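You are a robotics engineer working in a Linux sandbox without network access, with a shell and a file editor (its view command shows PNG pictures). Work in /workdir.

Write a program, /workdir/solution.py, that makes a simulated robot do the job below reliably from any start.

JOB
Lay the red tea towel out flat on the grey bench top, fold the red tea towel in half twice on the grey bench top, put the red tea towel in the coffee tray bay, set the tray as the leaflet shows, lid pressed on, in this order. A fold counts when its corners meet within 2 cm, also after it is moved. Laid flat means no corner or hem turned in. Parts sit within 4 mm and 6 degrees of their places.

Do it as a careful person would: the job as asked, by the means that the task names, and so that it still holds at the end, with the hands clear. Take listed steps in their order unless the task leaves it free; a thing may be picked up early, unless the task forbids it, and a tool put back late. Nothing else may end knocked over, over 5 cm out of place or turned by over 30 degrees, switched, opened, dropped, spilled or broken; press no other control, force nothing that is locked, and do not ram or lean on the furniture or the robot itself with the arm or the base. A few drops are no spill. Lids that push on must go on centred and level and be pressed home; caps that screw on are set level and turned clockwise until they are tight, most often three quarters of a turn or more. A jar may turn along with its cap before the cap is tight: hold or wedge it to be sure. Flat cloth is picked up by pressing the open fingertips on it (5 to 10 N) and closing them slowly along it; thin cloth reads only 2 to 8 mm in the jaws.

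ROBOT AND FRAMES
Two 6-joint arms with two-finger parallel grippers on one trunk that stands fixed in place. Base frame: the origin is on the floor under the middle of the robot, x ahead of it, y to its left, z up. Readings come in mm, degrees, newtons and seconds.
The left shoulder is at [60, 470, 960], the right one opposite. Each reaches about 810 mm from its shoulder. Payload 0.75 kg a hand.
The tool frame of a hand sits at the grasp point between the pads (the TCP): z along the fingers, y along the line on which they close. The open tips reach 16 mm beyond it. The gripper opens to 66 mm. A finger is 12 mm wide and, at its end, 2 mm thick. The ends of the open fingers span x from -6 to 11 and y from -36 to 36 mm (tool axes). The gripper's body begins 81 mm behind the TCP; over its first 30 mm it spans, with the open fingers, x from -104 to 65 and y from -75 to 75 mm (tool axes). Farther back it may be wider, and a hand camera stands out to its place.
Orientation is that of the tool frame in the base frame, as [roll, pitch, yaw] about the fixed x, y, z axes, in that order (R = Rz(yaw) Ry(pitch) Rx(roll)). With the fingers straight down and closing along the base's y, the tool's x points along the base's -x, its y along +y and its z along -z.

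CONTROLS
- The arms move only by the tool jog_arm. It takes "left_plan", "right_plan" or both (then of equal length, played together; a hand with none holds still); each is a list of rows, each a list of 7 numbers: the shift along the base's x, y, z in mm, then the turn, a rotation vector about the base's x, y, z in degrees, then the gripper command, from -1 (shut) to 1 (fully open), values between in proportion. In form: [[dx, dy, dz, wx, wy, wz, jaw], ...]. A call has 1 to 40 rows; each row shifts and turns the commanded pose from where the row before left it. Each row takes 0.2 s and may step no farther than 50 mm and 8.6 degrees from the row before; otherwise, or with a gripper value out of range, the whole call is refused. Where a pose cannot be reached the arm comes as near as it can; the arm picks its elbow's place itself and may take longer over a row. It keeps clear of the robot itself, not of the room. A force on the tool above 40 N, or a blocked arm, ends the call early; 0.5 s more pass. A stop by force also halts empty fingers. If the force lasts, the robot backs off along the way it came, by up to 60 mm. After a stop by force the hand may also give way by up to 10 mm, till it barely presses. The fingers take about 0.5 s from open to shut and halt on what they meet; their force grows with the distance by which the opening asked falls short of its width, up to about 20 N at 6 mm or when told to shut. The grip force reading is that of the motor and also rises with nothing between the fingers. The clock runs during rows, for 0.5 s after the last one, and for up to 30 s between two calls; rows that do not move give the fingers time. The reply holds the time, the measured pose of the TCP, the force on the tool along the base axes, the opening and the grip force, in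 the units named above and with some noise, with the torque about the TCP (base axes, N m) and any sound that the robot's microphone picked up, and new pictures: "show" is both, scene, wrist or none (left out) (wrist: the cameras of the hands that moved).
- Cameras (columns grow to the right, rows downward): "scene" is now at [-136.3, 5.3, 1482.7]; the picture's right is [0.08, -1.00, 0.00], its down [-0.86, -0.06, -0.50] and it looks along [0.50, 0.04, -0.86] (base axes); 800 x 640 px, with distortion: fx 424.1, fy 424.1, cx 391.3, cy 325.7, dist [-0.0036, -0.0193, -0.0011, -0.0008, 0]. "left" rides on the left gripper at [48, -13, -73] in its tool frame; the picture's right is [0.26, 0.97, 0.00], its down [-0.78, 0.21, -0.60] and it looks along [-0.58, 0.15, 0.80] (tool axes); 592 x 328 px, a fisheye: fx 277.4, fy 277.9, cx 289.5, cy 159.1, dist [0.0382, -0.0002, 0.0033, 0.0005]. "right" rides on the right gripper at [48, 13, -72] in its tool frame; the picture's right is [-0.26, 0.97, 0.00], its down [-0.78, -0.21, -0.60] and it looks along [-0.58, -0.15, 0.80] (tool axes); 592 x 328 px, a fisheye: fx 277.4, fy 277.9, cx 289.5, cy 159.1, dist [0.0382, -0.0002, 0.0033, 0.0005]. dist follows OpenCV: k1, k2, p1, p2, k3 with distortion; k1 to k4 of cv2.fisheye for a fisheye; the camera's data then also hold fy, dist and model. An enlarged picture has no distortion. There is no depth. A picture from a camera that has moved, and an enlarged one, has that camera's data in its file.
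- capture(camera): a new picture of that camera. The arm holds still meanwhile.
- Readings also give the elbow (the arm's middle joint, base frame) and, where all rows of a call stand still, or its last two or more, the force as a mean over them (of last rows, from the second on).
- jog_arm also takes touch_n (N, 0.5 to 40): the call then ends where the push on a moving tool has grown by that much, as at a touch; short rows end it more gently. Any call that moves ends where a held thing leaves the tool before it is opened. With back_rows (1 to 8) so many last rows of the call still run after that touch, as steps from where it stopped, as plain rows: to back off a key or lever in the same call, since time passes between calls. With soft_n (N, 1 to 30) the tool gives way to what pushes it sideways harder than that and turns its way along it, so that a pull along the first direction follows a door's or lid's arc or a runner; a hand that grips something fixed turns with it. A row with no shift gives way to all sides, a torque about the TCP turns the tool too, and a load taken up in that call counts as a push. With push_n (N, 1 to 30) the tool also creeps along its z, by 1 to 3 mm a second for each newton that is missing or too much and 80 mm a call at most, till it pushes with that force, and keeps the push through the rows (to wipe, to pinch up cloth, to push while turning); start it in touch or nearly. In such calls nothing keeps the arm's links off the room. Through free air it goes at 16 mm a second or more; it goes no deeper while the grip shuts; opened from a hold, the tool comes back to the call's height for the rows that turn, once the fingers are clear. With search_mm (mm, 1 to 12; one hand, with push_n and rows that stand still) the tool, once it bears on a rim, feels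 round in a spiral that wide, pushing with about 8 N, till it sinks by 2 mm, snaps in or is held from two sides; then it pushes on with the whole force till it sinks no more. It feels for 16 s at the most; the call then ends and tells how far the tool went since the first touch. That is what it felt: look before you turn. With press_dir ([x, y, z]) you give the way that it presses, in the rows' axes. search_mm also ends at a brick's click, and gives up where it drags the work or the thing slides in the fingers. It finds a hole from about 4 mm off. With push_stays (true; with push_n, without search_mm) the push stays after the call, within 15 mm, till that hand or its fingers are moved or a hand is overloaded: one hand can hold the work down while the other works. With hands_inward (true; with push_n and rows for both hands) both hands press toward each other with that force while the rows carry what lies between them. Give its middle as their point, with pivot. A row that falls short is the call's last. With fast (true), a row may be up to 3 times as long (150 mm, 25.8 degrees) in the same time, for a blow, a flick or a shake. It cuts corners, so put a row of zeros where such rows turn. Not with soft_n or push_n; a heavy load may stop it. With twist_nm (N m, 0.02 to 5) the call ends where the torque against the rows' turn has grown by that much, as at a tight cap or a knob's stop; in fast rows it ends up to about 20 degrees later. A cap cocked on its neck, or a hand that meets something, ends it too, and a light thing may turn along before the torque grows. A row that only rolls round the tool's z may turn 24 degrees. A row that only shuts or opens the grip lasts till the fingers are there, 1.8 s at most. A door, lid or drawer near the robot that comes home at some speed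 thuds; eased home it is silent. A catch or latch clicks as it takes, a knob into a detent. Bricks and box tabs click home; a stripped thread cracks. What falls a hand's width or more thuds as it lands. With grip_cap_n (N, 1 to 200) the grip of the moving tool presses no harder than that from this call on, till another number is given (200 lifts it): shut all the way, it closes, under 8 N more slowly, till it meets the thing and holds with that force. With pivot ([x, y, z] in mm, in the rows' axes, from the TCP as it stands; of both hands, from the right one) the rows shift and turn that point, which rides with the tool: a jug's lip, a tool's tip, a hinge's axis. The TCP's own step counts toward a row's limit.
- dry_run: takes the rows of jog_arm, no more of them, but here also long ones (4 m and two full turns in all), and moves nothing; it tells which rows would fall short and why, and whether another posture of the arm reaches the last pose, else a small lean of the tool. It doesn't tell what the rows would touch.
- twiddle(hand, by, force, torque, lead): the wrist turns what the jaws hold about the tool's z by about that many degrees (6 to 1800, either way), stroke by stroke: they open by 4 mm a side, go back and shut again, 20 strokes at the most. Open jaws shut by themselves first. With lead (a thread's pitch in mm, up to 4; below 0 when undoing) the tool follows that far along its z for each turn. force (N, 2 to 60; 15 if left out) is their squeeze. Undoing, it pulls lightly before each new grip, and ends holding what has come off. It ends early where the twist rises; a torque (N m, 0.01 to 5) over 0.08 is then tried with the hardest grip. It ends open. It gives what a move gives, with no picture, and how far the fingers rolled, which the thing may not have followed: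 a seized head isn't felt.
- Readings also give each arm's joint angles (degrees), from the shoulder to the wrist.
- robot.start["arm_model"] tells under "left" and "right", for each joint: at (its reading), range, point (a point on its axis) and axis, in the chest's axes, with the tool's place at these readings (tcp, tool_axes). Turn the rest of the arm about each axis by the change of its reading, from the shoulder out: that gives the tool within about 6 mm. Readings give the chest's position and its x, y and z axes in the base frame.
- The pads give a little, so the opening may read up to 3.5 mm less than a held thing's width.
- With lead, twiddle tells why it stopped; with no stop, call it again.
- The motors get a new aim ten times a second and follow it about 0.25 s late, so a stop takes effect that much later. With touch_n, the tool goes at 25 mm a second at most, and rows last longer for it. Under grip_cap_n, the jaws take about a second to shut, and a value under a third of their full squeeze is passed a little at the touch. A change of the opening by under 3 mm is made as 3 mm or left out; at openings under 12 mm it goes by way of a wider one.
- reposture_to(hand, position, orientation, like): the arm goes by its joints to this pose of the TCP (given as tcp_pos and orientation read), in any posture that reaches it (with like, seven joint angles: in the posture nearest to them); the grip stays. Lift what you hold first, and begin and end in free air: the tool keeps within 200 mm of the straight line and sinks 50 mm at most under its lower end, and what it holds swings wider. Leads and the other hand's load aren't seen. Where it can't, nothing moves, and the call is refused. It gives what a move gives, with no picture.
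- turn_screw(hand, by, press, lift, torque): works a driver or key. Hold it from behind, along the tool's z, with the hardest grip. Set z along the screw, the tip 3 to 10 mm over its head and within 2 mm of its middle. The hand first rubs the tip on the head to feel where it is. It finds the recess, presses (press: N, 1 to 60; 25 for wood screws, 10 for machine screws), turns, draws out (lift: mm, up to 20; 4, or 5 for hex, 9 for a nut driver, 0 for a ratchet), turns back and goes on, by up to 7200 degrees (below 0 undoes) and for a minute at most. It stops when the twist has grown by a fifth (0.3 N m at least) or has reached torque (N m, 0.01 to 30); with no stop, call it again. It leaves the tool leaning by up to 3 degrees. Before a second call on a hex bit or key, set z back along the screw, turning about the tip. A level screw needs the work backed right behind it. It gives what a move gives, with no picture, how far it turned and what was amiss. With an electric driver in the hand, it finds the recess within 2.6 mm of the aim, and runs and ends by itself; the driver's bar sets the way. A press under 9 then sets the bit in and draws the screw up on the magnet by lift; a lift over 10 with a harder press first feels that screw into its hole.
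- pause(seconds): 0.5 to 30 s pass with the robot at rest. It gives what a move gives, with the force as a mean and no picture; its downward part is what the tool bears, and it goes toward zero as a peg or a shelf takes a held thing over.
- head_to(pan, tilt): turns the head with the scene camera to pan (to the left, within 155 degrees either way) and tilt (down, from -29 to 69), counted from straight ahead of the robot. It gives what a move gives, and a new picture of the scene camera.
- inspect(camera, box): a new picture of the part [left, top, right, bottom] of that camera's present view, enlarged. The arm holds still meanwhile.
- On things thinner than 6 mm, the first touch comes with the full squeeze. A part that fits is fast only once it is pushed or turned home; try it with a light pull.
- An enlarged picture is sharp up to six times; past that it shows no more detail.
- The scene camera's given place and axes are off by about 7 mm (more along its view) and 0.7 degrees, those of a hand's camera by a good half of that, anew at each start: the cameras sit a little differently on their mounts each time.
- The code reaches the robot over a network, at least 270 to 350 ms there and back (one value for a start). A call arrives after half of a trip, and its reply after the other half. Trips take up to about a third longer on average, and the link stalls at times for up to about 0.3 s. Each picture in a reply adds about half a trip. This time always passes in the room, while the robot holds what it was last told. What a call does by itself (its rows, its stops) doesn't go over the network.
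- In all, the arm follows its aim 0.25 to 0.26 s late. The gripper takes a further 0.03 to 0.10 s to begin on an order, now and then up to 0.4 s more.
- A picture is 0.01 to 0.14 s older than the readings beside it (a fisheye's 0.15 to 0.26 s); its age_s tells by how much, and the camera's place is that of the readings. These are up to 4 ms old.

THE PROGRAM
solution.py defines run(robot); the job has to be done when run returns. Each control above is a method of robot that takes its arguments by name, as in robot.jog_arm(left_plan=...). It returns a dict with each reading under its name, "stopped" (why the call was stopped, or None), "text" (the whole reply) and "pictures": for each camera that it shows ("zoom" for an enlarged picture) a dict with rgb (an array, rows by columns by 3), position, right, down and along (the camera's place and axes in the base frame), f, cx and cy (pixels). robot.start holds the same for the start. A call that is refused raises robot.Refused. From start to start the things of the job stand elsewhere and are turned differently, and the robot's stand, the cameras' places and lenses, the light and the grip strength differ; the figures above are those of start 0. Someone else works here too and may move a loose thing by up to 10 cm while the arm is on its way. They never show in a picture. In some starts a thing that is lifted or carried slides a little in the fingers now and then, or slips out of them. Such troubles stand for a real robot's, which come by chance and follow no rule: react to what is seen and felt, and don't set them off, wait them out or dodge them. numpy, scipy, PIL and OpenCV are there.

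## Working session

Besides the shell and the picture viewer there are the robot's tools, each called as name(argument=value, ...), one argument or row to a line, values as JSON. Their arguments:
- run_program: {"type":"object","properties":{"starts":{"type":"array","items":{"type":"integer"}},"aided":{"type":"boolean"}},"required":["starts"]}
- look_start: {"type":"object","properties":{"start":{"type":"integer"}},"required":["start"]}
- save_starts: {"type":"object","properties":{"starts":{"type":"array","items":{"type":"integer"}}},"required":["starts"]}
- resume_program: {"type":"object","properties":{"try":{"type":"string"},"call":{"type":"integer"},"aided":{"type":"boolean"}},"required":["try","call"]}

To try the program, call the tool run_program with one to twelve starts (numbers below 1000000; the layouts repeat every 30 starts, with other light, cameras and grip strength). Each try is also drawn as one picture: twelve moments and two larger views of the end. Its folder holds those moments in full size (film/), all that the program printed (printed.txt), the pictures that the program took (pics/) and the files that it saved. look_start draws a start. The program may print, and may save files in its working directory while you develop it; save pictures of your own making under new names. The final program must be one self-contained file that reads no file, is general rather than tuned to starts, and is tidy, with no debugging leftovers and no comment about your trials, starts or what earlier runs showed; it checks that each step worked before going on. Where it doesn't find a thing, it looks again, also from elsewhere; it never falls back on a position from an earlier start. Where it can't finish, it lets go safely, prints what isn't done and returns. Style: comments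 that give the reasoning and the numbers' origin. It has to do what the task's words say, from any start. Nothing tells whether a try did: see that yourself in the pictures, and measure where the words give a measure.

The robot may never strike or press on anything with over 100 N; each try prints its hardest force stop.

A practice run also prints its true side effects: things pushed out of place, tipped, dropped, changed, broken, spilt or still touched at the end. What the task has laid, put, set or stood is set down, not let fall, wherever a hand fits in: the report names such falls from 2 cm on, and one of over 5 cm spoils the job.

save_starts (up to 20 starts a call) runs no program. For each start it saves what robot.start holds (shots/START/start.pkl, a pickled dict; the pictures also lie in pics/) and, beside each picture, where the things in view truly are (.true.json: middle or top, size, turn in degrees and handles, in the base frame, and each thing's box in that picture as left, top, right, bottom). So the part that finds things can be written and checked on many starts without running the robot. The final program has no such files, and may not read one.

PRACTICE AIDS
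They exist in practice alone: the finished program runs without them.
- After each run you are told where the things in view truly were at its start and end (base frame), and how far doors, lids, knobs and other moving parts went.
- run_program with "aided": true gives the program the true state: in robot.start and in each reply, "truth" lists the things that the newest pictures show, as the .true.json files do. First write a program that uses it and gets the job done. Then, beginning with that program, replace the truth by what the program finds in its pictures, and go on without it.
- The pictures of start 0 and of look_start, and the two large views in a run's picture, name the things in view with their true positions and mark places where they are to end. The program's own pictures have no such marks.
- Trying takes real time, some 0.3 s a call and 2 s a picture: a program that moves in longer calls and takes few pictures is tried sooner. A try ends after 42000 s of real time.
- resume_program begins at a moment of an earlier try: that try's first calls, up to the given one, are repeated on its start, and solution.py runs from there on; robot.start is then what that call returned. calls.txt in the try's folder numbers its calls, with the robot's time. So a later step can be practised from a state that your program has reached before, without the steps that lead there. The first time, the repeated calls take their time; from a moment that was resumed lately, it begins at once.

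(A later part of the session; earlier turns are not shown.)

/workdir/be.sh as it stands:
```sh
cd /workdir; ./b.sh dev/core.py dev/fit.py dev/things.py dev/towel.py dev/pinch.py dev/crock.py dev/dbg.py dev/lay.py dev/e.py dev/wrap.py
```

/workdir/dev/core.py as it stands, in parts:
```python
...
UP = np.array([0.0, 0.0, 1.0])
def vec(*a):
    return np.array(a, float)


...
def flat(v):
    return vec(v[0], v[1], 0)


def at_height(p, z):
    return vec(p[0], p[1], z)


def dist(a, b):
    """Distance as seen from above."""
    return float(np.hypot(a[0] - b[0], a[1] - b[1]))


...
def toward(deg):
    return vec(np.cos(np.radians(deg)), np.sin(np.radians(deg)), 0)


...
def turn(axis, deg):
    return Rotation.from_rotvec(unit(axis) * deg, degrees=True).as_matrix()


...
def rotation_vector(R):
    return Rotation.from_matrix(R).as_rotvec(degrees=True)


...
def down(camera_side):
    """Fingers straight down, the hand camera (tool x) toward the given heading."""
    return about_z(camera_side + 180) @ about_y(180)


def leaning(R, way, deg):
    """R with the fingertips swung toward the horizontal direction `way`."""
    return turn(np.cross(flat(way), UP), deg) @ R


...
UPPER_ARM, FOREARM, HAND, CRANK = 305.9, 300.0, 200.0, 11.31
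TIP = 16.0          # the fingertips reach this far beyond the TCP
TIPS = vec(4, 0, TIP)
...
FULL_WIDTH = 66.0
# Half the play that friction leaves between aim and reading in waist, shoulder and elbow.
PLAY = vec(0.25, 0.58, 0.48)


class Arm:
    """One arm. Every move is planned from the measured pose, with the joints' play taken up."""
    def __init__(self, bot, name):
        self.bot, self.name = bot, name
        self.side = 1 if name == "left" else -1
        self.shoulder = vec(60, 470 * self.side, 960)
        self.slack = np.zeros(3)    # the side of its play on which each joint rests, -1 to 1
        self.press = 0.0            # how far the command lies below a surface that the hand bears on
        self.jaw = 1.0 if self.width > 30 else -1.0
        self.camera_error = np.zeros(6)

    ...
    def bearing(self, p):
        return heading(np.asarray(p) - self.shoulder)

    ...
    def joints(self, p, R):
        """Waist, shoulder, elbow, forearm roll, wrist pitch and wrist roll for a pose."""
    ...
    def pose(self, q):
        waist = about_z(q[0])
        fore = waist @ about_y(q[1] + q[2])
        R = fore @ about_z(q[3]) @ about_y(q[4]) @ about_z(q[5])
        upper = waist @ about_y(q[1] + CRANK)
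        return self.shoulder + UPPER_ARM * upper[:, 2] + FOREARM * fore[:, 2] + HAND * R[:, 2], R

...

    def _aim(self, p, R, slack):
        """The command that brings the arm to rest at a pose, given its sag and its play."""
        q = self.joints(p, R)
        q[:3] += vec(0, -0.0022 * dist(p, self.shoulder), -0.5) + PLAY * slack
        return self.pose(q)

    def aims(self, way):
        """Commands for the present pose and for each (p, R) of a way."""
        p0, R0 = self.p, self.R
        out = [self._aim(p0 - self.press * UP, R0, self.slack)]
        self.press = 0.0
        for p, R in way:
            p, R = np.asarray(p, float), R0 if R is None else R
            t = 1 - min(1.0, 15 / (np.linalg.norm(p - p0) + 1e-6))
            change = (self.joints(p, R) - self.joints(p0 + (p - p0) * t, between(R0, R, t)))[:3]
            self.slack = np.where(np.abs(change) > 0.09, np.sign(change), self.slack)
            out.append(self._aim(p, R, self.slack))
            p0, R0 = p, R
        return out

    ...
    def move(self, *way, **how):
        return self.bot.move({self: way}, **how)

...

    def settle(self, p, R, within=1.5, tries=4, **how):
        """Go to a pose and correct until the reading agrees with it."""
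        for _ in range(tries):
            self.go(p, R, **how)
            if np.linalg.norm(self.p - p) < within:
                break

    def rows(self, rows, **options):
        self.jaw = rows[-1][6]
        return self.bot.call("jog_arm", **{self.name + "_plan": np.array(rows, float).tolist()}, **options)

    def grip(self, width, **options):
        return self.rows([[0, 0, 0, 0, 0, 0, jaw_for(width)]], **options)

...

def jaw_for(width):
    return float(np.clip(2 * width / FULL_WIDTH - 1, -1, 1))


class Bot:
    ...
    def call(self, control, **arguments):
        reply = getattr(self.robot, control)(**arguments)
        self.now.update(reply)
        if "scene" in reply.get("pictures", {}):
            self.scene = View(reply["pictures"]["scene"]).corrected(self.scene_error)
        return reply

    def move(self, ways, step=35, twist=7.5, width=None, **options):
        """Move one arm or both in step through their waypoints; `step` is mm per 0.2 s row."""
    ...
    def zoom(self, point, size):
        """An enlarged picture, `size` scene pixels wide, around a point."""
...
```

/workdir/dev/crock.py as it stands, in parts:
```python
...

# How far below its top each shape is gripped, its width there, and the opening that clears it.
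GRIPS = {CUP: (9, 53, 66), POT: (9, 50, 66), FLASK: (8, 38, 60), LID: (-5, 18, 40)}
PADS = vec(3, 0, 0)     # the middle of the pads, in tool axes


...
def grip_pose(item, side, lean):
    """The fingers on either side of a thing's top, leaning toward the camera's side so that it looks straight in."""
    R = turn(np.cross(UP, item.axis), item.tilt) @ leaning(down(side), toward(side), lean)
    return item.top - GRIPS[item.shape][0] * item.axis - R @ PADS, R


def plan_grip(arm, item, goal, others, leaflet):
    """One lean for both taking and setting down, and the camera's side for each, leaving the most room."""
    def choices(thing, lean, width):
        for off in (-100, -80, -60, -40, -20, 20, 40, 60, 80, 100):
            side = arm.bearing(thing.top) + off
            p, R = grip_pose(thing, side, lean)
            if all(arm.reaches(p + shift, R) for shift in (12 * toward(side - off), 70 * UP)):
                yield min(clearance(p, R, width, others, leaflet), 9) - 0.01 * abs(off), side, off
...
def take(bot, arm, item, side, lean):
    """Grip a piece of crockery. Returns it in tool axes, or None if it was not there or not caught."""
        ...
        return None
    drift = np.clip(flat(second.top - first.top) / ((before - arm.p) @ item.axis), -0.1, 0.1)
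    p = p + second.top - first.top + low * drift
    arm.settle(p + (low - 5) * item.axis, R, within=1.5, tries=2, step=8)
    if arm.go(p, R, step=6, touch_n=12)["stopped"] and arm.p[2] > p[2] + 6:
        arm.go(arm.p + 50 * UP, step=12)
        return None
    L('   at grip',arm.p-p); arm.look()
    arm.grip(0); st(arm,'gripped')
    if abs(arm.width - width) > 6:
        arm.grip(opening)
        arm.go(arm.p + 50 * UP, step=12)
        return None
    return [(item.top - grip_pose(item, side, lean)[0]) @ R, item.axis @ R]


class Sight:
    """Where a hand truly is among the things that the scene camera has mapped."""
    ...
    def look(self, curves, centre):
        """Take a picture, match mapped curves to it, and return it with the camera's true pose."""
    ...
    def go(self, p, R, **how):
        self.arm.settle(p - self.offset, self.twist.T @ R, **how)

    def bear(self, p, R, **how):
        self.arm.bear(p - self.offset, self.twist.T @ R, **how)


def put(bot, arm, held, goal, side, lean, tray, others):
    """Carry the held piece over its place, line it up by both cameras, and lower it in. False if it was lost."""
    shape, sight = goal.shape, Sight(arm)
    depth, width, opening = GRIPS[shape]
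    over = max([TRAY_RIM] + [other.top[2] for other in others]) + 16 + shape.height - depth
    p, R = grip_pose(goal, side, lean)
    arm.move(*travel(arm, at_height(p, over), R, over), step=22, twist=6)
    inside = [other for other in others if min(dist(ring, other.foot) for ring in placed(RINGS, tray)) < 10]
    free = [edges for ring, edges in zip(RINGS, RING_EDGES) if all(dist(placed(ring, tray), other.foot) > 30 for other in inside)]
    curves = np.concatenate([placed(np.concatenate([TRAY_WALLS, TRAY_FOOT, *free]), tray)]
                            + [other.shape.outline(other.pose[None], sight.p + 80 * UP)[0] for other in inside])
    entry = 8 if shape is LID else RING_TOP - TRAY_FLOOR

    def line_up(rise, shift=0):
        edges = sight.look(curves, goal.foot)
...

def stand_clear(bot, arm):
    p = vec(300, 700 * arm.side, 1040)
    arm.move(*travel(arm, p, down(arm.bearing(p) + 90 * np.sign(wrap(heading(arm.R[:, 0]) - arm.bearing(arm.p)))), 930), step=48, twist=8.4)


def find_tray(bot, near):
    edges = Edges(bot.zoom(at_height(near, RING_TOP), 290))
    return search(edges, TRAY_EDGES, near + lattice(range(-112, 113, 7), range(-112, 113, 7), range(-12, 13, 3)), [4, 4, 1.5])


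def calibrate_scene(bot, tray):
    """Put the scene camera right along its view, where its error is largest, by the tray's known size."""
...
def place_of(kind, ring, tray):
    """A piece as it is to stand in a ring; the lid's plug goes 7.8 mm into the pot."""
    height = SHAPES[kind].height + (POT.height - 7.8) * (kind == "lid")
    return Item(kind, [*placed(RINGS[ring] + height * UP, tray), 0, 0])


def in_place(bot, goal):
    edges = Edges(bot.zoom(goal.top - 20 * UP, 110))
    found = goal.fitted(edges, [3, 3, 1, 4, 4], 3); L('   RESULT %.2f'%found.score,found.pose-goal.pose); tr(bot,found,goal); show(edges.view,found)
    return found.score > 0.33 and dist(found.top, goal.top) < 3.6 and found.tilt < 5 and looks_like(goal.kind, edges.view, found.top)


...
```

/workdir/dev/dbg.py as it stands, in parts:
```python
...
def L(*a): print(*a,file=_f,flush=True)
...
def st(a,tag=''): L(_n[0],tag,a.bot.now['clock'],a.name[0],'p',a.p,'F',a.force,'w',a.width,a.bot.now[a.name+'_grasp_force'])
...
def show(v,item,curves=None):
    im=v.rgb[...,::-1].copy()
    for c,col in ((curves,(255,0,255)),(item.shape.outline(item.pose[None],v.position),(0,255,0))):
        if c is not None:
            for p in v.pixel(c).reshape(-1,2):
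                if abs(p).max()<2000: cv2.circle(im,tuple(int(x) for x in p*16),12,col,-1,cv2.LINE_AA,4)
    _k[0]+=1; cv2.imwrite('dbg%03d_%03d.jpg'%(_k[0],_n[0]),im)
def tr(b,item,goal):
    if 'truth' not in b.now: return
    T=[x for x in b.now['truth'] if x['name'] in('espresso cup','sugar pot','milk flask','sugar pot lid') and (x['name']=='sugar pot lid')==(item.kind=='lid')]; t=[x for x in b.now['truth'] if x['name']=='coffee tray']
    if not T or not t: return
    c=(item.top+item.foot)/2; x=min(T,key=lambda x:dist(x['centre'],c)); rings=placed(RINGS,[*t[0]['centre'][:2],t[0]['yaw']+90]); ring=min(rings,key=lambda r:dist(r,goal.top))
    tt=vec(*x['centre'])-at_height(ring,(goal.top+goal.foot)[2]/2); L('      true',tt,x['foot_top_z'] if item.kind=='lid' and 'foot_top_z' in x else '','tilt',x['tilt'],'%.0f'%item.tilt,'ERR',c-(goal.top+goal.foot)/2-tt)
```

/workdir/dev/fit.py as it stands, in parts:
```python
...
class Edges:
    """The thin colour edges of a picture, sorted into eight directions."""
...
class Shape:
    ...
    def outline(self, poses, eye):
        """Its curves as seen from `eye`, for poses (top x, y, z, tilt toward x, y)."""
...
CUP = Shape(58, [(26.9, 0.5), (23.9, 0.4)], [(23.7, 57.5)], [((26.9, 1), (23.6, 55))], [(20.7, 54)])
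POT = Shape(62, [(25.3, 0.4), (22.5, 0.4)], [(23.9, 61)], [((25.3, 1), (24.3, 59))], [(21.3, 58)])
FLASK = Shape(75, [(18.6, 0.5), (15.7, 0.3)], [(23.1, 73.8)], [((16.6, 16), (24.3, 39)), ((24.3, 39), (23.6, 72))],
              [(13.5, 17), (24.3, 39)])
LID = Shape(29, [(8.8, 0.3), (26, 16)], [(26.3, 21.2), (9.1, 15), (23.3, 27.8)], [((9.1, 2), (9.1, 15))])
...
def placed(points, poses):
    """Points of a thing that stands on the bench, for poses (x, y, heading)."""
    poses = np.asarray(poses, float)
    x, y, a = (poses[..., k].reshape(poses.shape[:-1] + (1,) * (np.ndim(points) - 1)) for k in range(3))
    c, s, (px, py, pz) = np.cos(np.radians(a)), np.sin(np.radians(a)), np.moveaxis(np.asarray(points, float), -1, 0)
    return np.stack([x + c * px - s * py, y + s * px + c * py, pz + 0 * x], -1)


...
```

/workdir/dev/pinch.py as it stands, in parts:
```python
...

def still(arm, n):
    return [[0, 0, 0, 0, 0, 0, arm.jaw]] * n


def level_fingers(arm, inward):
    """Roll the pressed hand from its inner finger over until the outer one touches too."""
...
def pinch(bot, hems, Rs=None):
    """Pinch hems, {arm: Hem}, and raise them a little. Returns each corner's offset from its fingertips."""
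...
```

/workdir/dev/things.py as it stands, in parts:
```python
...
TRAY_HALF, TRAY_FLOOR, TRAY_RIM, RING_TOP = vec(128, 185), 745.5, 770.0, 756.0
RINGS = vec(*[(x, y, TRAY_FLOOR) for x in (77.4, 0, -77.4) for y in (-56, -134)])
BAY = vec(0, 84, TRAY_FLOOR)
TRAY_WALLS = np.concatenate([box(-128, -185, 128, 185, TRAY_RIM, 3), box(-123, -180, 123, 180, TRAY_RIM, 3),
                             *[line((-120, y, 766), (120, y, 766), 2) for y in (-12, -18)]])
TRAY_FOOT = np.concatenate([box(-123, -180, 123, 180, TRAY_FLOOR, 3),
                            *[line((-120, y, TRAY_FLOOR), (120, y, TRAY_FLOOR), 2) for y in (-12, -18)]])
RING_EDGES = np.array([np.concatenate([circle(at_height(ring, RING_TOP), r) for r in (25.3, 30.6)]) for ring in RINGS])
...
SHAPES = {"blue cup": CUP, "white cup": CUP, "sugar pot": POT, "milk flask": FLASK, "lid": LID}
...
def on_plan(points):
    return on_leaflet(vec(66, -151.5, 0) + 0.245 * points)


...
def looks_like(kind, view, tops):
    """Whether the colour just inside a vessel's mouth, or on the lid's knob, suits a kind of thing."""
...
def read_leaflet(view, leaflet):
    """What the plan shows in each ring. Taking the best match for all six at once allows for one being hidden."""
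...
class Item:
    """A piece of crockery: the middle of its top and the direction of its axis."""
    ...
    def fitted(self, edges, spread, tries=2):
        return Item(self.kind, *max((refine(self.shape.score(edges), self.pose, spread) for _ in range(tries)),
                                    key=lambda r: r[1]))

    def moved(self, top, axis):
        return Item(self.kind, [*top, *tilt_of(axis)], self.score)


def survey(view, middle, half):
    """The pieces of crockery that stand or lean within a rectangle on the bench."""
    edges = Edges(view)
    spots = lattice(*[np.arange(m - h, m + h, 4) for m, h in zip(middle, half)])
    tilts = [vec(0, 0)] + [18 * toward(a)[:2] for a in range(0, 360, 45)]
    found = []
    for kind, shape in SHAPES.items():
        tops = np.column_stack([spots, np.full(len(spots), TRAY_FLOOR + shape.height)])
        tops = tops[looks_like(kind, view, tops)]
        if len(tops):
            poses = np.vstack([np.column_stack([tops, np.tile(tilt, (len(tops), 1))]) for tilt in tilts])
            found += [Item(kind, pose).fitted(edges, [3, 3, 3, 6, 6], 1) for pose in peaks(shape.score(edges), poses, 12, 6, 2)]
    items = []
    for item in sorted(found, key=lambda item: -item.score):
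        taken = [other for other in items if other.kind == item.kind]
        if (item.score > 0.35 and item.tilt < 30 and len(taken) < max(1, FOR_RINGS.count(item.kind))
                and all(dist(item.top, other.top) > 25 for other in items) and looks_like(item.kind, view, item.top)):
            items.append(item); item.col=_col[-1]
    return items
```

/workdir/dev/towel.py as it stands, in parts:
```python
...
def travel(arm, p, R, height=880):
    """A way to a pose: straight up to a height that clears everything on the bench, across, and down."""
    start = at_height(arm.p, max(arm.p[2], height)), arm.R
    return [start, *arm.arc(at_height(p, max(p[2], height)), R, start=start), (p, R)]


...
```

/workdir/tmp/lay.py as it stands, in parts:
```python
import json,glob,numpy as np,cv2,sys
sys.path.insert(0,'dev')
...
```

```bash
cd /workdir
python3 - <<'EOF'
s=open('dev/core.py').read()
s=s.replace('''PLAY = vec(0.25, 0.58, 0.48)
''','''PLAY = vec(0.25, 0.58, 0.48)
# The joints' stiffness in N mm per degree, which matches how the force grows when the hand presses.
STIFFNESS = vec(750, 4600, 4000, 175, 650, 175)
''')
s=s.replace("        self.press = 0.0            # how far the command lies below a surface that the hand bears on\n","        self.strain = np.zeros(6)   # how far each joint's command lies beyond it while the hand bears on something\n")
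s=s.replace('''    def _aim(self, p, R, slack):
        """The command that brings the arm to rest at a pose, given its sag and its play."""
        q = self.joints(p, R)
        q[:3] += vec(0, -0.0022 * dist(p, self.shoulder), -0.5) + PLAY * slack
''','''    def _aim(self, p, R):
        """The command that brings the arm to rest at a pose, given its sag and its play."""
        q = self.joints(p, R) + self.strain
        q[:3] += vec(0, -0.0022 * dist(p, self.shoulder), -0.5) + PLAY * self.slack
''')
s=s.replace('''        out = [self._aim(p0 - self.press * UP, R0, self.slack)]
        self.press = 0.0
''','''        out = [self._aim(p0, R0)]
        self.strain = np.zeros(6)
''')
s=s.replace("out.append(self._aim(p, R, self.slack))","out.append(self._aim(p, R))")
a=s.index("    def bear("); b=s.index("    def settle(")
s=s[:a]+'''    def bear(self, p, R, **how):
        """Aim at a pose below a surface: the soft arm then presses with 0.5 to 1.3 N for each mm."""
        reply = self.go(p, R, **how)
        if not reply["stopped"]:
            self.strain = self.joints(p, R) - self.joints(self.p, self.R)
        return reply

    def load(self, force):
        """Press with the fingertips by so much more. Each joint takes up just its share, so they do not skid."""
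        q = self.joints(self.p, self.R)
        levers = np.array([(p + R @ TIPS - self.tips) / np.radians(0.1) for p, R in map(self.pose, q + 0.1 * np.eye(6))])
        p0, R0 = self.pose(q + self.strain)
        self.strain = self.strain + levers @ force / STIFFNESS
        p1, R1 = self.pose(q + self.strain)
        if self.rows([[*(p1 - p0) / 3, *rotation_vector(R1 @ R0.T) / 3, self.jaw]] * 3 + still(self, 3))["stopped"]:
            self.strain = np.zeros(6)

'''+s[b:]
s=s.replace('''def jaw_for(width):''','''def still(arm, n):
    return [[0, 0, 0, 0, 0, 0, arm.jaw]] * n


def jaw_for(width):''')
open('dev/core.py','w').write(s)
s=open('dev/pinch.py').read()
s=s.replace('''def still(arm, n):
    return [[0, 0, 0, 0, 0, 0, arm.jaw]] * n


''','')
open('dev/pinch.py','w').write(s)

s=open('dev/crock.py').read()
s=s.replace('''# How far below its top each shape is gripped, its width there, and the opening that clears it.
GRIPS = {CUP: (9, 53, 66), POT: (9, 50, 66), FLASK: (8, 38, 60), LID: (-5, 18, 40)}
PADS = vec(3, 0, 0)     # the middle of the pads, in tool axes
''','''# How far below its top the fingertips reach on each shape, its width there, and the opening that clears it.
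GRIPS = {CUP: (25, 53, 66), POT: (25, 50, 66), FLASK: (23, 38, 60), LID: (12, 18, 40)}
''')
s=s.replace("    return item.top - GRIPS[item.shape][0] * item.axis - R @ PADS, R","    half = GRIPS[item.shape][0] / 2\n    return item.top - half * item.axis - R @ (TIPS - vec(0, 0, half)), R")
s=s.replace("(12 * toward(side - off), 70 * UP)","(25 * toward(side - off), 70 * UP)")
s=s.replace("    arm.grip(0); st(arm,'gripped')","    arm.grip(width + 4)\n    arm.grip(0); st(arm,'gripped')")
a=s.index("    def bear(self"); b=s.index("def stand_clear")
s=s[:a].rstrip()+'''


def lower(sight, foot, seat, entry):
    """Let a held piece down until it bears, and return how high its foot then is above the seat.

    Shoulder and elbow stick whenever they reverse, so they only ever go on down; the wrist steers."""
    arm, idle = sight.arm, 0.0
    for _ in range(24):
        error = seat - sight.p - sight.R @ foot
        height, before = -error[2], arm.p[2]
        aside = 0.8 * flat(error) * (height > entry - 3)
        drop = 0 if height < entry + 7 and np.linalg.norm(aside) > 1 else 4
        lever = arm.R @ (foot + vec(0, 0, HAND))
        spin = np.cross(lever, aside) / (lever @ lever)
        arm.rows([[*(np.cross(spin, HAND * arm.R[:, 2]) - drop * UP), *np.degrees(spin), arm.jaw]] + still(arm, 1))
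        sunk = before - arm.p[2]
        idle = 0 if sunk > 2.5 or height > entry + 5 else idle + drop - sunk
        _t.append('%.0f:%.1f'%(height,np.linalg.norm(error[:2])))
        if idle > 5.5:
            break
    arm.slack[1], arm.strain[1] = 1, np.degrees(idle / dist(arm.p, arm.shoulder))
    return (sight.p + sight.R @ foot - seat)[2]
_t=[]

def put(bot, sight, held, goal, side, lean, tray, others):
    """Carry the held piece over its place, line it up by both cameras, and lower it in. False if it was lost."""
    arm, shape = sight.arm, goal.shape
    depth, width, opening = GRIPS[shape]
    p, R = grip_pose(goal, side, lean)
    over = p[2] + max([TRAY_RIM] + [other.top[2] for other in others]) + 16 - goal.foot[2]
    arm.move(*travel(arm, at_height(p, over), R, over), step=22, twist=6)
    inside = [other for other in others if min(dist(ring, other.foot) for ring in placed(RINGS, tray)) < 10]
    free = [edges for ring, edges in zip(RINGS, RING_EDGES) if all(dist(placed(ring, tray), other.foot) > 30 for other in inside)]
    curves = np.concatenate([placed(np.concatenate([TRAY_WALLS, TRAY_FOOT, *free]), tray)]
                            + [other.shape.outline(other.pose[None], sight.p + 80 * UP)[0] for other in inside])
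    entry = 7 if shape is LID else RING_TOP - TRAY_FLOOR
    top, axis = held
    for attempt in range(7):
        if arm.width < width - 8:
            return False
        edges = sight.look(curves, goal.foot)
        item = goal.moved(sight.p + sight.R @ top, sight.R @ axis); g=item.pose
        item = item.fitted(edges, [2.5, 2.5, 2.5, 3, 3], 3); show(edges.view,item,curves); h=item
        if attempt:
            aside = item.fitted(Edges(bot.zoom(item.top - 20 * UP, 110)), [1.2, 1.2, 1.2, 2, 2], 3)
            item = Item(item.kind, (item.pose + aside.pose) / 2); L('   hand %.2f scene %.2f'%(h.score,aside.score),h.pose-g,aside.pose-h.pose); tr(bot,item,goal)
        top, axis = (item.top - sight.p) @ sight.R, item.axis @ sight.R
        R = turn(np.cross(item.axis, UP), item.tilt) @ sight.R
        p = goal.top - R @ top
        if not attempt:
            sight.go(at_height(p, sight.p[2]), R, tries=1, step=12)
        if not attempt or item.tilt > 1.5 or dist(item.foot, goal.foot) > 4:
            sight.go(p + (entry + 16) * UP, R, within=3, tries=2, step=12)
        if attempt:
            height = lower(sight, top - shape.height * axis, goal.foot + 2.2 * (attempt > 2) * toward(90 * attempt), entry)
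            L(_n[0],'  down %.1f'%height,' '.join(_t)); _t.clear(); bot.call('capture',camera='scene'); tr(bot,goal.moved(sight.p + sight.R @ top, sight.R @ axis),goal)
            if height < (5.5 if shape is LID else 5):
                break
            arm.move((arm.p + 28 * UP, None), (arm.p + 18 * UP, None), step=8)
    arm.grip(width + 10)
    arm.go(arm.p + (30 if shape is LID else 60) * UP, step=12)
    return True


def press_lid(sight, goal):
    """Press the knob with the shut fingertips: 25 N seat any lid, and the joints' friction takes about 7 more."""
    arm, R = sight.arm, sight.R
    arm.grip(0)
    tip = min((vec(x, 0, TIP) for x in (0, 8)), key=lambda tip: (R @ tip)[2])
    sight.go(goal.top - R @ tip + 14 * UP, R, within=3, tries=2, step=8)
    h=lower(sight, tip, goal.top, 2); L('   touch %.1f'%h,' '.join(_t),arm.force); _t.clear()
    for _ in range(8):
        if arm.force[2] > 32:
            break
        arm.load(-min(35 - arm.force[2], 10) * UP)
    L('   press',sight.p+sight.R@tip-goal.top,arm.force); arm.bot.call('capture',camera='scene'); tr(arm.bot,goal,goal)
    arm.move((arm.p, None), (arm.p + 50 * UP, None), step=12)


'''+s[b:]
a=s.index("def in_place")
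s=s[:a]+'''def sweep(arm, tray, kind):
    """Look for a piece from above with the hand's camera, for when others hide it from the head."""
    found = []
    for spot in tray[:2] + vec((-90, -290), (110, -290), (110, -420), (-90, -420), (0, -110)):
        side = arm.bearing(spot) + 20
        R = leaning(down(side), toward(side), 36)
        arm.move(*travel(arm, at_height(spot, 900) - 48 * R[:, 0] + 72 * R[:, 2], R, 900), width=FULL_WIDTH, step=45)
        found += [item for item in survey(arm.look(), spot, (150, 150), [kind]) if item.score > 0.35]
    return found


def set_piece(bot, sight, goal, done, tray, leaflet, item, loose):
    """Move one piece to its place. Tells whether the hand got hold of it."""
    arm = sight.arm
    plan = plan_grip(arm, item, goal, loose + done, leaflet)
    held = plan and take(bot, arm, item, plan[1], plan[0])
    if held:
        if put(bot, sight, held, goal, plan[2], plan[0], tray, loose + done):
            if goal.shape is LID:
                press_lid(sight, goal)
        else: L('LOST'); bot.call('capture',camera='scene'); L([x for x in bot.now.get('truth',[]) if x['name'][:5] in ('espre','sugar','milk ')])
    stand_clear(bot, arm)
    return bool(held)


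def seen_near(bot, guess):
    """The piece that the head sees close to where one is expected, or None."""
    edges = Edges(bot.zoom(guess.top - 20 * UP, 110))
    found = guess.fitted(edges, [3, 3, 1.5, 4, 4], 4); L('   seen %.2f'%found.score,found.pose-guess.pose); show(edges.view,found)
    return found if found.score > 0.3 and looks_like(guess.kind, edges.view, found.top) else None


def sits(item, goal):
    return item is not None and dist(item.top, goal.top) < 3.6 and item.tilt < 5


def set_tray(bot, tray, leaflet):
    arm = bot.right
    stand_clear(bot, arm)
    bot.call("head_to", pan=-18, tilt=50)
    tray = calibrate_scene(bot, find_tray(bot, tray)[0])
    kinds, _ = read_leaflet(bot.zoom(placed(on_plan(BAY), leaflet), 130), leaflet)
    steps = [(kind, ring) for ring, kind in enumerate(kinds)]
    steps.insert(kinds.index("sugar pot") + 1, ("lid", kinds.index("sugar pot")))
    for count, (kind, ring) in enumerate(steps):
        item, vain = None, []
        for attempt in range(6):
            goal, done = place_of(kind, ring, tray), [place_of(*step, tray) for step in steps[:count]]
            middle = tray[:2] + (20, -250)
            items = survey(bot.zoom(at_height(middle, 780), 300), middle, (290, 250), SHAPES); L(_n[0],kind,'=====',tray,' '.join('%s%.2f'%(i.kind[:2],i.score) for i in items))
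            items = [other for other in items if all(dist(other.top, set_.top) > 20 for set_ in done)]
            if item is None:
                fresh = lambda found: [one for one in found if one.kind == kind and all(dist(one.top, spot) > 20 for spot in vain)]
                item = min(fresh(items), key=lambda one: dist(one.top, goal.top) + 1000 * (one.score < 0.35), default=None)
                if item is not None:
                    item = seen_near(bot, item) or item
                else:
                    item = max(fresh(one for one in sweep(arm, tray, kind) if all(dist(one.top, set_.top) > 35 for set_ in done)),
                               key=lambda one: one.score, default=None); L('   SWEEP',item and (item.score,item.pose))
            if item is None:
                vain = []
                stand_clear(bot, arm)
                continue
            if kind != "lid":
                sight = Sight(arm)
            if not set_piece(bot, sight, goal, done, tray, leaflet, item, [o for o in items if dist(o.top, item.top) > 25 and o.score > 0.35]):
                vain.append(item.top); L('   VAIN')
            tray = find_tray(bot, tray)[0]
            item = seen_near(bot, place_of(kind, ring, tray)); item and tr(bot,item,place_of(kind, ring, tray))
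            if sits(item, place_of(kind, ring, tray)):
                break
        else:
            L('FAILED'); return
    L('ALL DONE')
'''
open('dev/crock.py','w').write(s)
s=open('dev/things.py').read()
s=s.replace("def survey(view, middle, half):","def survey(view, middle, half, kinds):")
s=s.replace("    for kind, shape in SHAPES.items():\n        tops","    for kind in kinds:\n        shape = SHAPES[kind]\n        tops")
s=s.replace("item.score > 0.35 and item.tilt","item.score > 0.28 and item.tilt")
open('dev/things.py','w').write(s)
EOF
grep -n "\.press\b" dev/*.py; ./be.sh
cat > cl.sh <<'EOF'
#!/bin/bash
# cl.sh run: compact crockery log
for d in /workdir/runs/$1_*; do echo "#### ${d##*/}"; grep -v "^tray\|^scene\|plan\|first\|second\|at grip\|gripped\|sight\|hand 0\|seen" $d/log.txt | sed 's/  */ /g; s/=====.*\]//' | cut -c1-${2:-150} | awk '/^ true/{if(p~/down|press/)print; p=$0; next}{print; p=$0}'; done
EOF
chmod +x cl.sh
```

```text
built
```

run_program(
  starts=[8,0,11,3],
  aided=true,
)

```text
start 8: the program ran to its end; ended at 498 s after 294 calls; force stops 0; side effects: none; picture: runs/076_start8/film.png
truly, at the start (base frame, mm): red tea towel middle [406.0, 372.0, 760.0], its own corners [[417.0, 431.0, 741.0], [490.0, 313.0, 759.0], [400.0, 327.0, 794.0], [354.0, 485.0, 741.0]], 26% lying open; grey bench top top [625.0, 60.0, 740.0], turned -90.0 degrees; coffee tray bay top [445.0, 33.0, 745.0], turned -90.0 degrees; espresso cup middle [315.0, -298.0, 777.0], turned -90.0 degrees; espresso cup middle [402.0, -279.0, 777.0], turned -177.0 degrees; espresso cup middle [311.0, -395.0, 777.0], turned -123.0 degrees; espresso cup middle [399.0, -382.0, 777.0], turned -90.0 degrees; sugar pot middle [483.0, -298.0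, 779.0], turned -90.0 degrees; milk flask middle [616.0, -301.0, 782.0], turned -84.0 degrees; sugar pot lid middle [546.0, -425.0, 760.0], turned -144.0 degrees; coffee tray middle [445.0, -50.0, 755.0], turned -90.0 degrees; crockery board middle [435.0, -340.0, 744.0], turned -90.0 degrees
truly, at the end (base frame, mm): red tea towel middle [406.0, 372.0, 760.0], its own corners [[417.0, 431.0, 741.0], [490.0, 313.0, 759.0], [400.0, 327.0, 794.0], [354.0, 485.0, 741.0]], 26% lying open; grey bench top top [625.0, 60.0, 740.0], turned -90.0 degrees; coffee tray bay top [445.0, 34.0, 745.0], turned -90.0 degrees; espresso cup middle [446.0, -184.0, 775.0], turned -87.0 degrees; espresso cup middle [446.0, -105.0, 775.0], turned -163.0 degrees; espresso cup middle [370.0, -184.0, 775.0], turned -104.0 degrees; espresso cup middle [368.0, -106.0, 775.0], turned -58.0 degrees; sugar pot middle [522.0, -107.0, 777.0], turned -71.0 degrees; milk flask middle [522.0, -185.0, 784.0], turned -69.0 degrees; sugar pot lid middle [522.0, -107.0, 816.0], turned -111.0 degrees

start 0: the program ran to its end; ended at 621 s after 371 calls; force stops 0; side effects: none; picture: runs/076_start0/film.png
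truly, at the start (base frame, mm): red tea towel middle [454.0, 464.0, 760.0], its own corners [[468.0, 531.0, 741.0], [540.0, 422.0, 748.0], [477.0, 410.0, 784.0], [369.0, 550.0, 741.0]], 27% lying open; grey bench top top [625.0, 160.0, 740.0], turned -90.0 degrees; coffee tray bay top [445.0, 133.0, 745.0], turned -90.0 degrees; espresso cup middle [314.0, -205.0, 777.0], turned -88.0 degrees; espresso cup middle [398.0, -202.0, 777.0], turned -88.0 degrees; espresso cup middle [584.0, -310.0, 777.0], turned 0.0 degrees; espresso cup middle [396.0, -332.0, 775.0], turned -52.0 degrees; sugar pot middle [482.0, -199.0, 779.0], turned -88.0 degrees; milk flask middle [617.0, -209.0, 782.0], turned -23.0 degrees; sugar pot lid middle [485.0, -283.0, 762.0], turned -88.0 degrees; coffee tray middle [445.0, 50.0, 755.0], turned -90.0 degrees
truly, at the end (base frame, mm): red tea towel middle [454.0, 464.0, 760.0], its own corners [[468.0, 531.0, 741.0], [540.0, 422.0, 748.0], [477.0, 410.0, 784.0], [369.0, 550.0, 741.0]], 27% lying open; grey bench top top [625.0, 160.0, 740.0], turned -90.0 degrees; coffee tray bay top [445.0, 134.0, 745.0], turned -90.0 degrees; espresso cup middle [445.0, -82.0, 775.0], turned -88.0 degrees; espresso cup middle [444.0, -5.0, 775.0], turned -77.0 degrees; espresso cup middle [369.0, -82.0, 775.0], turned 34.0 degrees; espresso cup middle [369.0, -5.0, 775.0], turned -20.0 degrees; sugar pot middle [523.0, -6.0, 777.0], turned -70.0 degrees; milk flask middle [523.0, -83.0, 784.0], turned 13.0 degrees; sugar pot lid middle [523.0, -6.0, 816.0], turned -66.0 degrees

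start 11: the program ran to its end; ended at 492 s after 275 calls; force stops 0; side effects: none; picture: runs/076_start11/film.png
truly, at the start (base frame, mm): red tea towel middle [463.0, 347.0, 761.0], its own corners [[455.0, 422.0, 741.0], [562.0, 357.0, 761.0], [490.0, 294.0, 781.0], [375.0, 415.0, 741.0]], 26% lying open; grey bench top top [625.0, 110.0, 740.0], turned -90.0 degrees; coffee tray bay top [445.0, 83.0, 745.0], turned -90.0 degrees; espresso cup middle [315.0, -248.0, 777.0], turned -90.0 degrees; espresso cup middle [399.0, -248.0, 777.0], turned -90.0 degrees; espresso cup middle [315.0, -332.0, 777.0], turned -90.0 degrees; espresso cup middle [399.0, -332.0, 777.0], turned -90.0 degrees; sugar pot middle [483.0, -248.0, 779.0], turned -90.0 degrees; milk flask middle [592.0, -292.0, 786.0], turned -24.0 degrees; sugar pot lid middle [475.0, -372.0, 761.0], turned -86.0 degrees; coffee tray middle [445.0, 0.0, 755.0], turned -90.0 degrees; crockery board middle [435.0, -290.0, 744.0], turned -90.0 degrees
truly, at the end (base frame, mm): red tea towel middle [463.0, 347.0, 761.0], its own corners [[455.0, 422.0, 741.0], [562.0, 357.0, 761.0], [490.0, 294.0, 781.0], [375.0, 415.0, 741.0]], 26% lying open; grey bench top top [625.0, 110.0, 740.0], turned -90.0 degrees; coffee tray bay top [445.0, 84.0, 745.0], turned -90.0 degrees; espresso cup middle [446.0, -133.0, 775.0], turned -92.0 degrees; espresso cup middle [445.0, -55.0, 775.0], turned -80.0 degrees; espresso cup middle [368.0, -133.0, 775.0], turned -88.0 degrees; espresso cup middle [369.0, -55.0, 775.0], turned -58.0 degrees; sugar pot middle [522.0, -57.0, 777.0], turned -76.0 degrees; milk flask middle [523.0, -133.0, 784.0], turned -1.0 degrees; sugar pot lid middle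 [522.0, -57.0, 817.0], turned -55.0 degrees

start 3: the program ran to its end; ended at 592 s after 359 calls; force stops 1, the hardest at 40 N; side effects: none; picture: runs/076_start3/film.png
truly, at the start (base frame, mm): red tea towel middle [438.0, 255.0, 762.0], its own corners [[495.0, 318.0, 759.0], [527.0, 190.0, 765.0], [367.0, 120.0, 741.0], [398.0, 354.0, 742.0]], 29% lying open; grey bench top top [625.0, -40.0, 740.0], turned -90.0 degrees; coffee tray bay top [445.0, -67.0, 745.0], turned -90.0 degrees; espresso cup middle [338.0, -392.0, 777.0], turned -92.0 degrees; espresso cup middle [422.0, -396.0, 777.0], turned -92.0 degrees; espresso cup middle [337.0, -486.0, 777.0], turned -120.0 degrees; espresso cup middle [419.0, -480.0, 777.0], turned -92.0 degrees; sugar pot middle [506.0, -399.0, 779.0], turned -92.0 degrees; milk flask middle [600.0, -443.0, 786.0], turned -97.0 degrees; sugar pot lid middle [503.0, -483.0, 762.0], turned -92.0 degrees; coffee tray middle [445.0, -150.0, 755.0], turned -90.0 degrees; crockery board middle [456.0, -439.0, 744.0], turned -92.0 degrees; leaflet middle [759.0, -237.0, 873.0], turned -91.0 degrees
truly, at the end (base frame, mm): red tea towel middle [438.0, 255.0, 762.0], its own corners [[495.0, 318.0, 759.0], [527.0, 190.0, 765.0], [367.0, 120.0, 741.0], [398.0, 354.0, 742.0]], 29% lying open; grey bench top top [625.0, -40.0, 740.0], turned -90.0 degrees; coffee tray bay top [446.0, -67.0, 745.0], turned -90.0 degrees; espresso cup middle [448.0, -284.0, 775.0], turned -84.0 degrees; espresso cup middle [448.0, -208.0, 775.0], turned -69.0 degrees; espresso cup middle [370.0, -286.0, 775.0], turned -79.0 degrees; espresso cup middle [371.0, -207.0, 775.0], turned -47.0 degrees; sugar pot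 middle [524.0, -206.0, 777.0], turned -70.0 degrees; milk flask middle [526.0, -285.0, 784.0], turned -78.0 degrees; sugar pot lid middle [524.0, -206.0, 816.0], turned -56.0 degrees; crockery board middle [456.0, -439.0, 744.0], turned -92.0 degrees
```

```bash
cd /workdir && ./cl.sh 076 | cut -c1-130
```

```text
#### 076_start0
8 sugar pot  wh0.70 bl0.62 wh0.60 bl0.56 su0.55 li0.51 mi0.47
 VAIN
16 sugar pot  wh0.71 wh0.64 su0.60 bl0.56 bl0.55 li0.43 mi0.42
49 down 0.7 21:2.8 21:2.4 21:1.3 19:1.3 18:0.5 17:0.6 13:1.2 10:2.2 8:1.0 6:0.2 2:0.2 1:0.6
 true [0.6 1. 1.5] tilt 2 2 ERR [ 0.4 0.9 -0.8]
56 lid  wh0.69 su0.65 wh0.63 bl0.58 bl0.54 mi0.46 li0.42
81 down 2.0 24:2.4 17:2.1 16:0.3 12:0.8 8:0.5 6:1.4 3:1.2 2:0.5
 true [0.6 1. 2.8] [802.0, 832.0] tilt 1 2 ERR [ 0.2 -0.2 -0.8]
 touch 4.6 11:1.3 10:1.1 10:1.1 6:1.3 6:1.5 6:0.2 7:1.4 6:1.4 4:0.9 [0. 0. 0.8]
 press [-6.2 -8.4 2.3] [ 4.3 8.1 32.3]
 true [-5.4 -8. 3.8] [799.0, 836.0] tilt 7 0 ERR [ 5.4 8. -3.8]
104 milk flask  wh0.69 wh0.66 bl0.56 bl0.55 mi0.46 li0.38
132 down 11.4 24:3.1 22:0.5 17:0.8 14:0.8 11:1.3 11:2.0 11:0.8
 true [ 2.6 1. 10. ] tilt 1 1 ERR [-1.6 -0.7 1.4]
143 down 6.1 29:3.5 25:1.4 21:0.8 16:0.1 12:0.2 8:0.9 6:0.9
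 true [0.6 1. 5. ] tilt 1 1 ERR [-0.5 -1.3 1.1]
156 down 10.9 28:4.5 23:1.9 22:3.3 15:1.1 13:1.2 12:2.5 11:2.5 11:1.2
 true [ 2.6 0. 10. ] tilt 2 1 ERR [-1.7 -0.8 0.9]
169 down 10.7 25:4.0 22:1.7 19:0.2 16:0.6 11:2.0 11:0.9 10:0.9
 true [ 7.6 3. 11. ] tilt 5 1 ERR [-4.3 -0.9 -0.3]
183 down 12.7 23:4.1 23:0.5 23:2.3 20:1.1 20:1.3 18:1.5 14:1.0 13:1.0
 true [ 1.6 4. 10. ] tilt 5 1 ERR [-0.9 -0.9 2.7]
196 down 13.2 25:3.5 18:3.0 14:1.4 14:1.3 13:3.1 13:0.8 12:0.3
 true [ 2.6 2. 10. ] tilt 7 0 ERR [-2.7 0. 3.2]
204 blue cup  wh0.70 wh0.65 bl0.55 bl0.54 mi0.49 li0.39
240 down -0.4 29:1.1 31:3.0 31:3.1 31:4.5 29:0.7 28:1.4 25:1.1 21:1.2 14:2.3 14:0.9 14:2.5 12:0.4 9:0.6 6:0.9 1:1.5 -0:1.7
 true [-1. 2. 1.5] tilt 3 0 ERR [ 2.9 -1.9 -1.9]
247 white cup  bl0.72 wh0.71 wh0.66 bl0.54 mi0.50 li0.40
276 down 3.1 25:3.3 19:5.8 17:1.4 17:1.9 16:0.7 15:1.2 12:1.5 11:0.9 8:0.5 3:1.1 3:0.5
 true [0. 2. 0.5] tilt 1 1 ERR [ 0.7 -2. 2.6]
283 white cup  wh0.73 bl0.70 wh0.67 bl0.53 mi0.48 li0.40
315 down 2.8 26:1.0 24:1.4 22:1.7 17:1.5 14:1.4 14:0.8 11:1.1 10:2.7 8:0.6 5:0.8 3:0.9 2:1.4
 true [1.4 1. 0.5] tilt 1 0 ERR [0.3 0.3 2.3]
322 blue cup  wh0.75 wh0.74 bl0.68 bl0.54 mi0.48 li0.39
352 down 5.6 24:0.6 24:0.4 25:2.3 24:0.7 20:1.5 18:1.8 14:0.9 8:2.3 8:1.5 7:1.6 6:0.3
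 true [0.4 2. 5.5] tilt 2 1 ERR [ 0.3 -1.6 0. ]
365 down -0.8 24:3.5 16:1.3 17:0.4 15:0.8 11:0.6 6:0.9 3:1.0 0:1.0 0:1.1
 true [1.4 2. 0.5] tilt 1 1 ERR [-0.1 -1.2 -1.3]
ALL DONE
#### 076_start11
8 sugar pot  wh0.74 bl0.62 wh0.61 su0.59 bl0.58 mi0.51 li0.37
38 down 0.7 26:3.0 25:3.9 21:2.3 16:1.0 11:1.8 10:1.8 11:0.8 10:2.7 7:0.3 3:1.3 1:1.0
 true [-0.4 -1. 0.5] tilt 0 0 ERR [1.2 0.5 0.2]
45 lid  wh0.76 su0.69 wh0.61 bl0.58 bl0.57 mi0.49 li0.36
73 down 2.5 23:1.5 21:2.9 13:2.1 15:0.9 14:2.5 9:0.7 5:0.6 3:0.1 2:1.4
 true [1.6 0. 2.8] [802.0, 832.0] tilt 1 0 ERR [ 0.4 0.9 -0.3]
 touch 3.3 16:0.5 12:0.3 9:0.6 8:2.9 6:0.3 3:0.8 3:1.3 3:1.4 3:1.2 [2.9 1.7 9.7]
 press [-1.1 -3.1 3.3] [ 4.5 6.2 35.3]
 true [-1.4 -3. 2.8] [802.0, 833.0] tilt 2 0 ERR [ 1.4 3. -2.8]
96 milk flask  wh0.75 wh0.59 bl0.58 bl0.56 mi0.50 li0.38 su0.32
126 down 2.8 29:1.5 25:1.4 23:1.8 21:2.9 16:1.7 16:0.1 12:0.4 9:0.2 4:0.7 3:0.9
 true [-0.4 1. 1. ] tilt 1 0 ERR [1.3 0.8 1.8]
133 blue cup  wh0.76 wh0.60 bl0.58 bl0.56 mi0.55 li0.39
163 down 1.4 27:1.3 26:4.0 19:1.3 16:1.6 15:0.6 12:1.0 10:2.4 9:1.1 6:1.0 1:1.0 1:1.7
 true [1. 1. 1.5] tilt 2 1 ERR [ 0.6 1. -0.1]
170 white cup  wh0.74 bl0.73 wh0.64 bl0.59 mi0.56 su0.48 li0.39
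199 down 1.7 26:2.1 22:1.9 19:1.6 15:0.9 12:0.7 8:1.0 6:2.8 2:2.3 2:3.6
 true [2. 2. 1.5] tilt 4 1 ERR [0.9 1.7 0.2]
206 white cup  wh0.73 bl0.73 wh0.65 bl0.59 mi0.53 su0.47 li0.37
235 down 1.4 26:2.5 22:1.7 19:1.8 15:0.8 13:2.6 11:1.0 8:0.7 4:0.4 2:0.6 2:1.4
 true [2.4 1. 1.5] tilt 3 2 ERR [-0.5 0.6 -0.1]
242 blue cup  wh0.77 wh0.75 bl0.70 bl0.57 mi0.53 li0.39 su0.32
269 down 0.1 28:2.8 21:2.1 18:2.0 15:1.2 13:2.0 11:0.5 8:0.8 4:0.8 1:0.6 0:1.4
 true [2.4 2. 1.5] tilt 3 2 ERR [-0.8 -0. -1.4]
ALL DONE
#### 076_start3
8 sugar pot  wh0.75 su0.64 bl0.63 wh0.61 li0.51 bl0.50 mi0.46
40 down 1.4 26:3.1 23:2.6 21:1.6 17:2.4 15:1.6 15:0.4 14:2.1 12:0.5 10:0.6 6:1.0 3:1.8 1:2.4
 true [0.6 2. 1.5] tilt 2 1 ERR [ 1.7 0.4 -0.1]
47 lid  wh0.75 su0.68 wh0.62 bl0.55 mi0.52 bl0.51 li0.46
78 down 1.9 24:2.6 22:2.2 20:2.7 15:0.8 12:1.8 12:1.5 9:1.4 9:0.7 7:0.4 3:0.3 2:1.1
 true [1.6 1. 2.8] [802.0, 832.0] tilt 1 0 ERR [ 0.3 0.2 -0.9]
 touch 1.8 16:0.6 14:1.5 9:1.5 7:1.3 7:1.3 6:0.3 3:0.2 2:0.9 [-3.6 -2.6 7.8]
 press [-1.9 -2.2 0. ] [ 0.9 1.1 35.2]
 true [-1.4 -1. 1.8] [801.0, 831.0] tilt 2 0 ERR [ 1.4 1. -1.8]
100 milk flask  wh0.73 wh0.61 bl0.55 bl0.50 mi0.50 li0.42
131 down 0.8 25:2.0 25:1.7 24:2.6 23:1.0 20:1.0 15:1.1 11:0.6 8:1.2 4:1.0 2:0.8 1:1.4
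 true [1.6 0. 1. ] tilt 1 1 ERR [ 0.4 0.4 -0.2]
138 blue cup  wh0.75 wh0.61 mi0.59 bl0.56 bl0.51 li0.42
165 down 1.1 24:2.3 20:1.4 16:1.8 16:0.5 13:1.0 10:0.7 5:1.6 2:1.4 1:1.4
 true [2. 0. 1.5] tilt 1 1 ERR [-0.5 0. -0.4]
172 white cup  wh0.74 bl0.68 wh0.65 mi0.56 bl0.53 li0.44
 STOP 213 stopped in row 2 (right hand): the force on the tool passed its limit at 40 N (the readings are from
213 down -16.2 26:2.5 26:4.0 25:4.9 25:5.2 22:5.6 17:4.1 17:2.7 17:2.8 17:2.2 16:1.7 16:0.1 15:0.5 8:1.7 7:1.5 6:1.5 -0:1.7 -4:2.4
 true [-12. 1. 10.5] tilt 1 2 ERR [ 12.7 -2.1 -26.7]
220 white cup  bl0.68 wh0.66 wh0.65 mi0.54 bl0.53 li0.41
245 down 0.3 25:3.3 21:0.3 17:0.8 13:0.8 9:0.7 6:0.5 2:0.4 2:0.7
 true [2. 1. 1.5] tilt 1 0 ERR [-0.8 1.1 -1.2]
252 white cup  wh0.68 bl0.68 wh0.67 mi0.53 bl0.52 li0.40
281 down -0.9 26:1.7 20:3.0 18:1.8 12:2.3 13:0.7 9:0.9 6:0.9 1:2.0 0:1.3
 true [2.4 0. 0.5] tilt 0 1 ERR [-0.3 0.4 -1.4]
288 blue cup  wh0.70 wh0.69 bl0.65 bl0.54 mi0.52 li0.42
322 down 9.1 28:2.1 28:1.5 25:2.9 21:1.3 17:1.0 13:1.0 11:2.1 11:1.8 11:0.8 10:2.1 10:2.7 10:2.6 10:2.4 10:0.9
 true [0.4 1. 9.5] tilt 4 1 ERR [ 1. -1. -0.4]
338 down 8.8 25:1.4 20:0.6 17:0.5 13:0.8 11:1.0 10:1.3 10:1.6 10:1.3 9:1.3 9:1.3 9:1.1
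 true [-0.6 2. 9.5] tilt 3 0 ERR [ 2.1 -1.8 -0.7]
353 down 3.0 27:3.6 23:1.0 19:1.1 15:0.9 11:1.2 9:3.3 8:1.6 8:0.7 6:1.2 3:3.3
 true [1.4 1. 2.5] tilt 6 1 ERR [ 1. -0.5 0.5]
ALL DONE
#### 076_start8
8 sugar pot  wh0.76 bl0.62 wh0.59 su0.58 bl0.57 li0.50 mi0.44
38 down 2.6 28:1.4 27:2.7 21:1.4 20:2.5 16:1.1 11:0.6 7:0.4 3:0.7 2:0.2
 true [-0.4 1. 1.5] tilt 2 1 ERR [0.4 0.3 1.1]
45 lid  wh0.77 su0.62 bl0.62 wh0.61 bl0.55 li0.50
73 down 3.7 22:1.0 23:0.8 21:1.0 20:0.9 20:1.9 17:0.3 14:0.4 9:0.2 6:0.6 4:0.4
 true [0.6 1. 2.8] [802.0, 833.0] tilt 2 2 ERR [0.5 0.2 0.8]
 touch 3.4 13:1.8 11:1.3 10:1.9 6:0.4 4:1.0 [-3.4 -2.7 6.5]
 press [-1.4 -2.9 1.9] [ 3. 4.4 33.5]
 true [-2.4 -3. 1.8] [800.0, 832.0] tilt 2 0 ERR [ 2.4 3. -1.8]
92 milk flask  wh0.77 wh0.62 bl0.60 bl0.56 mi0.45 li0.40
124 down 2.8 28:2.6 25:1.2 20:1.3 17:0.7 14:1.7 13:0.9 10:1.8 10:0.6 6:0.7 3:1.3 3:1.1
 true [-0.4 0. 1. ] tilt 1 0 ERR [0.7 2. 1.8]
131 blue cup  wh0.77 bl0.61 wh0.61 bl0.57 mi0.56 li0.41
159 down 5.7 26:2.7 24:2.9 19:1.4 16:1.0 12:1.4 11:0.8 9:2.1 8:0.6 6:0.5
 true [-1. 1. 4.5] tilt 2 1 ERR [1.9 0. 1.2]
173 down 1.4 27:1.2 24:1.8 23:3.4 18:1.6 15:0.9 11:0.2 7:0.2 3:0.2 1:0.3
 true [1. 1. 0.5] tilt 1 0 ERR [-0.5 0.3 0.9]
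180 white cup  wh0.76 bl0.74 wh0.66 mi0.58 bl0.56 li0.39
208 down 1.0 26:0.9 22:1.1 17:1.8 18:0.9 15:1.3 14:0.6 9:1.1 6:1.5 2:1.5 1:1.7
 true [2. 1. 1.5] tilt 2 1 ERR [-0.4 -0.6 -0.5]
215 white cup  bl0.73 wh0.73 wh0.68 bl0.56 mi0.52 li0.38
241 down 3.3 27:1.4 22:2.5 18:0.3 15:0.7 12:0.4 7:1.3 6:1.3 4:3.4
 true [0.4 1. 3.5] tilt 7 2 ERR [-0.1 3.5 -0.3]
248 blue cup  wh0.74 wh0.73 bl0.69 bl0.58 mi0.52 li0.39 su0.31
 VAIN
256 blue cup  wh0.75 wh0.72 bl0.69 bl0.56 mi0.53 li0.38 su0.32
288 down -0.2 25:1.4 25:0.8 26:2.2 22:0.6 18:0.6 14:1.0 9:1.3 8:1.7 8:0.9 5:1.0 2:1.5 0:2.4
 true [2.4 1. 0.5] tilt 0 1 ERR [-0. 0.6 -0.7]
ALL DONE
```

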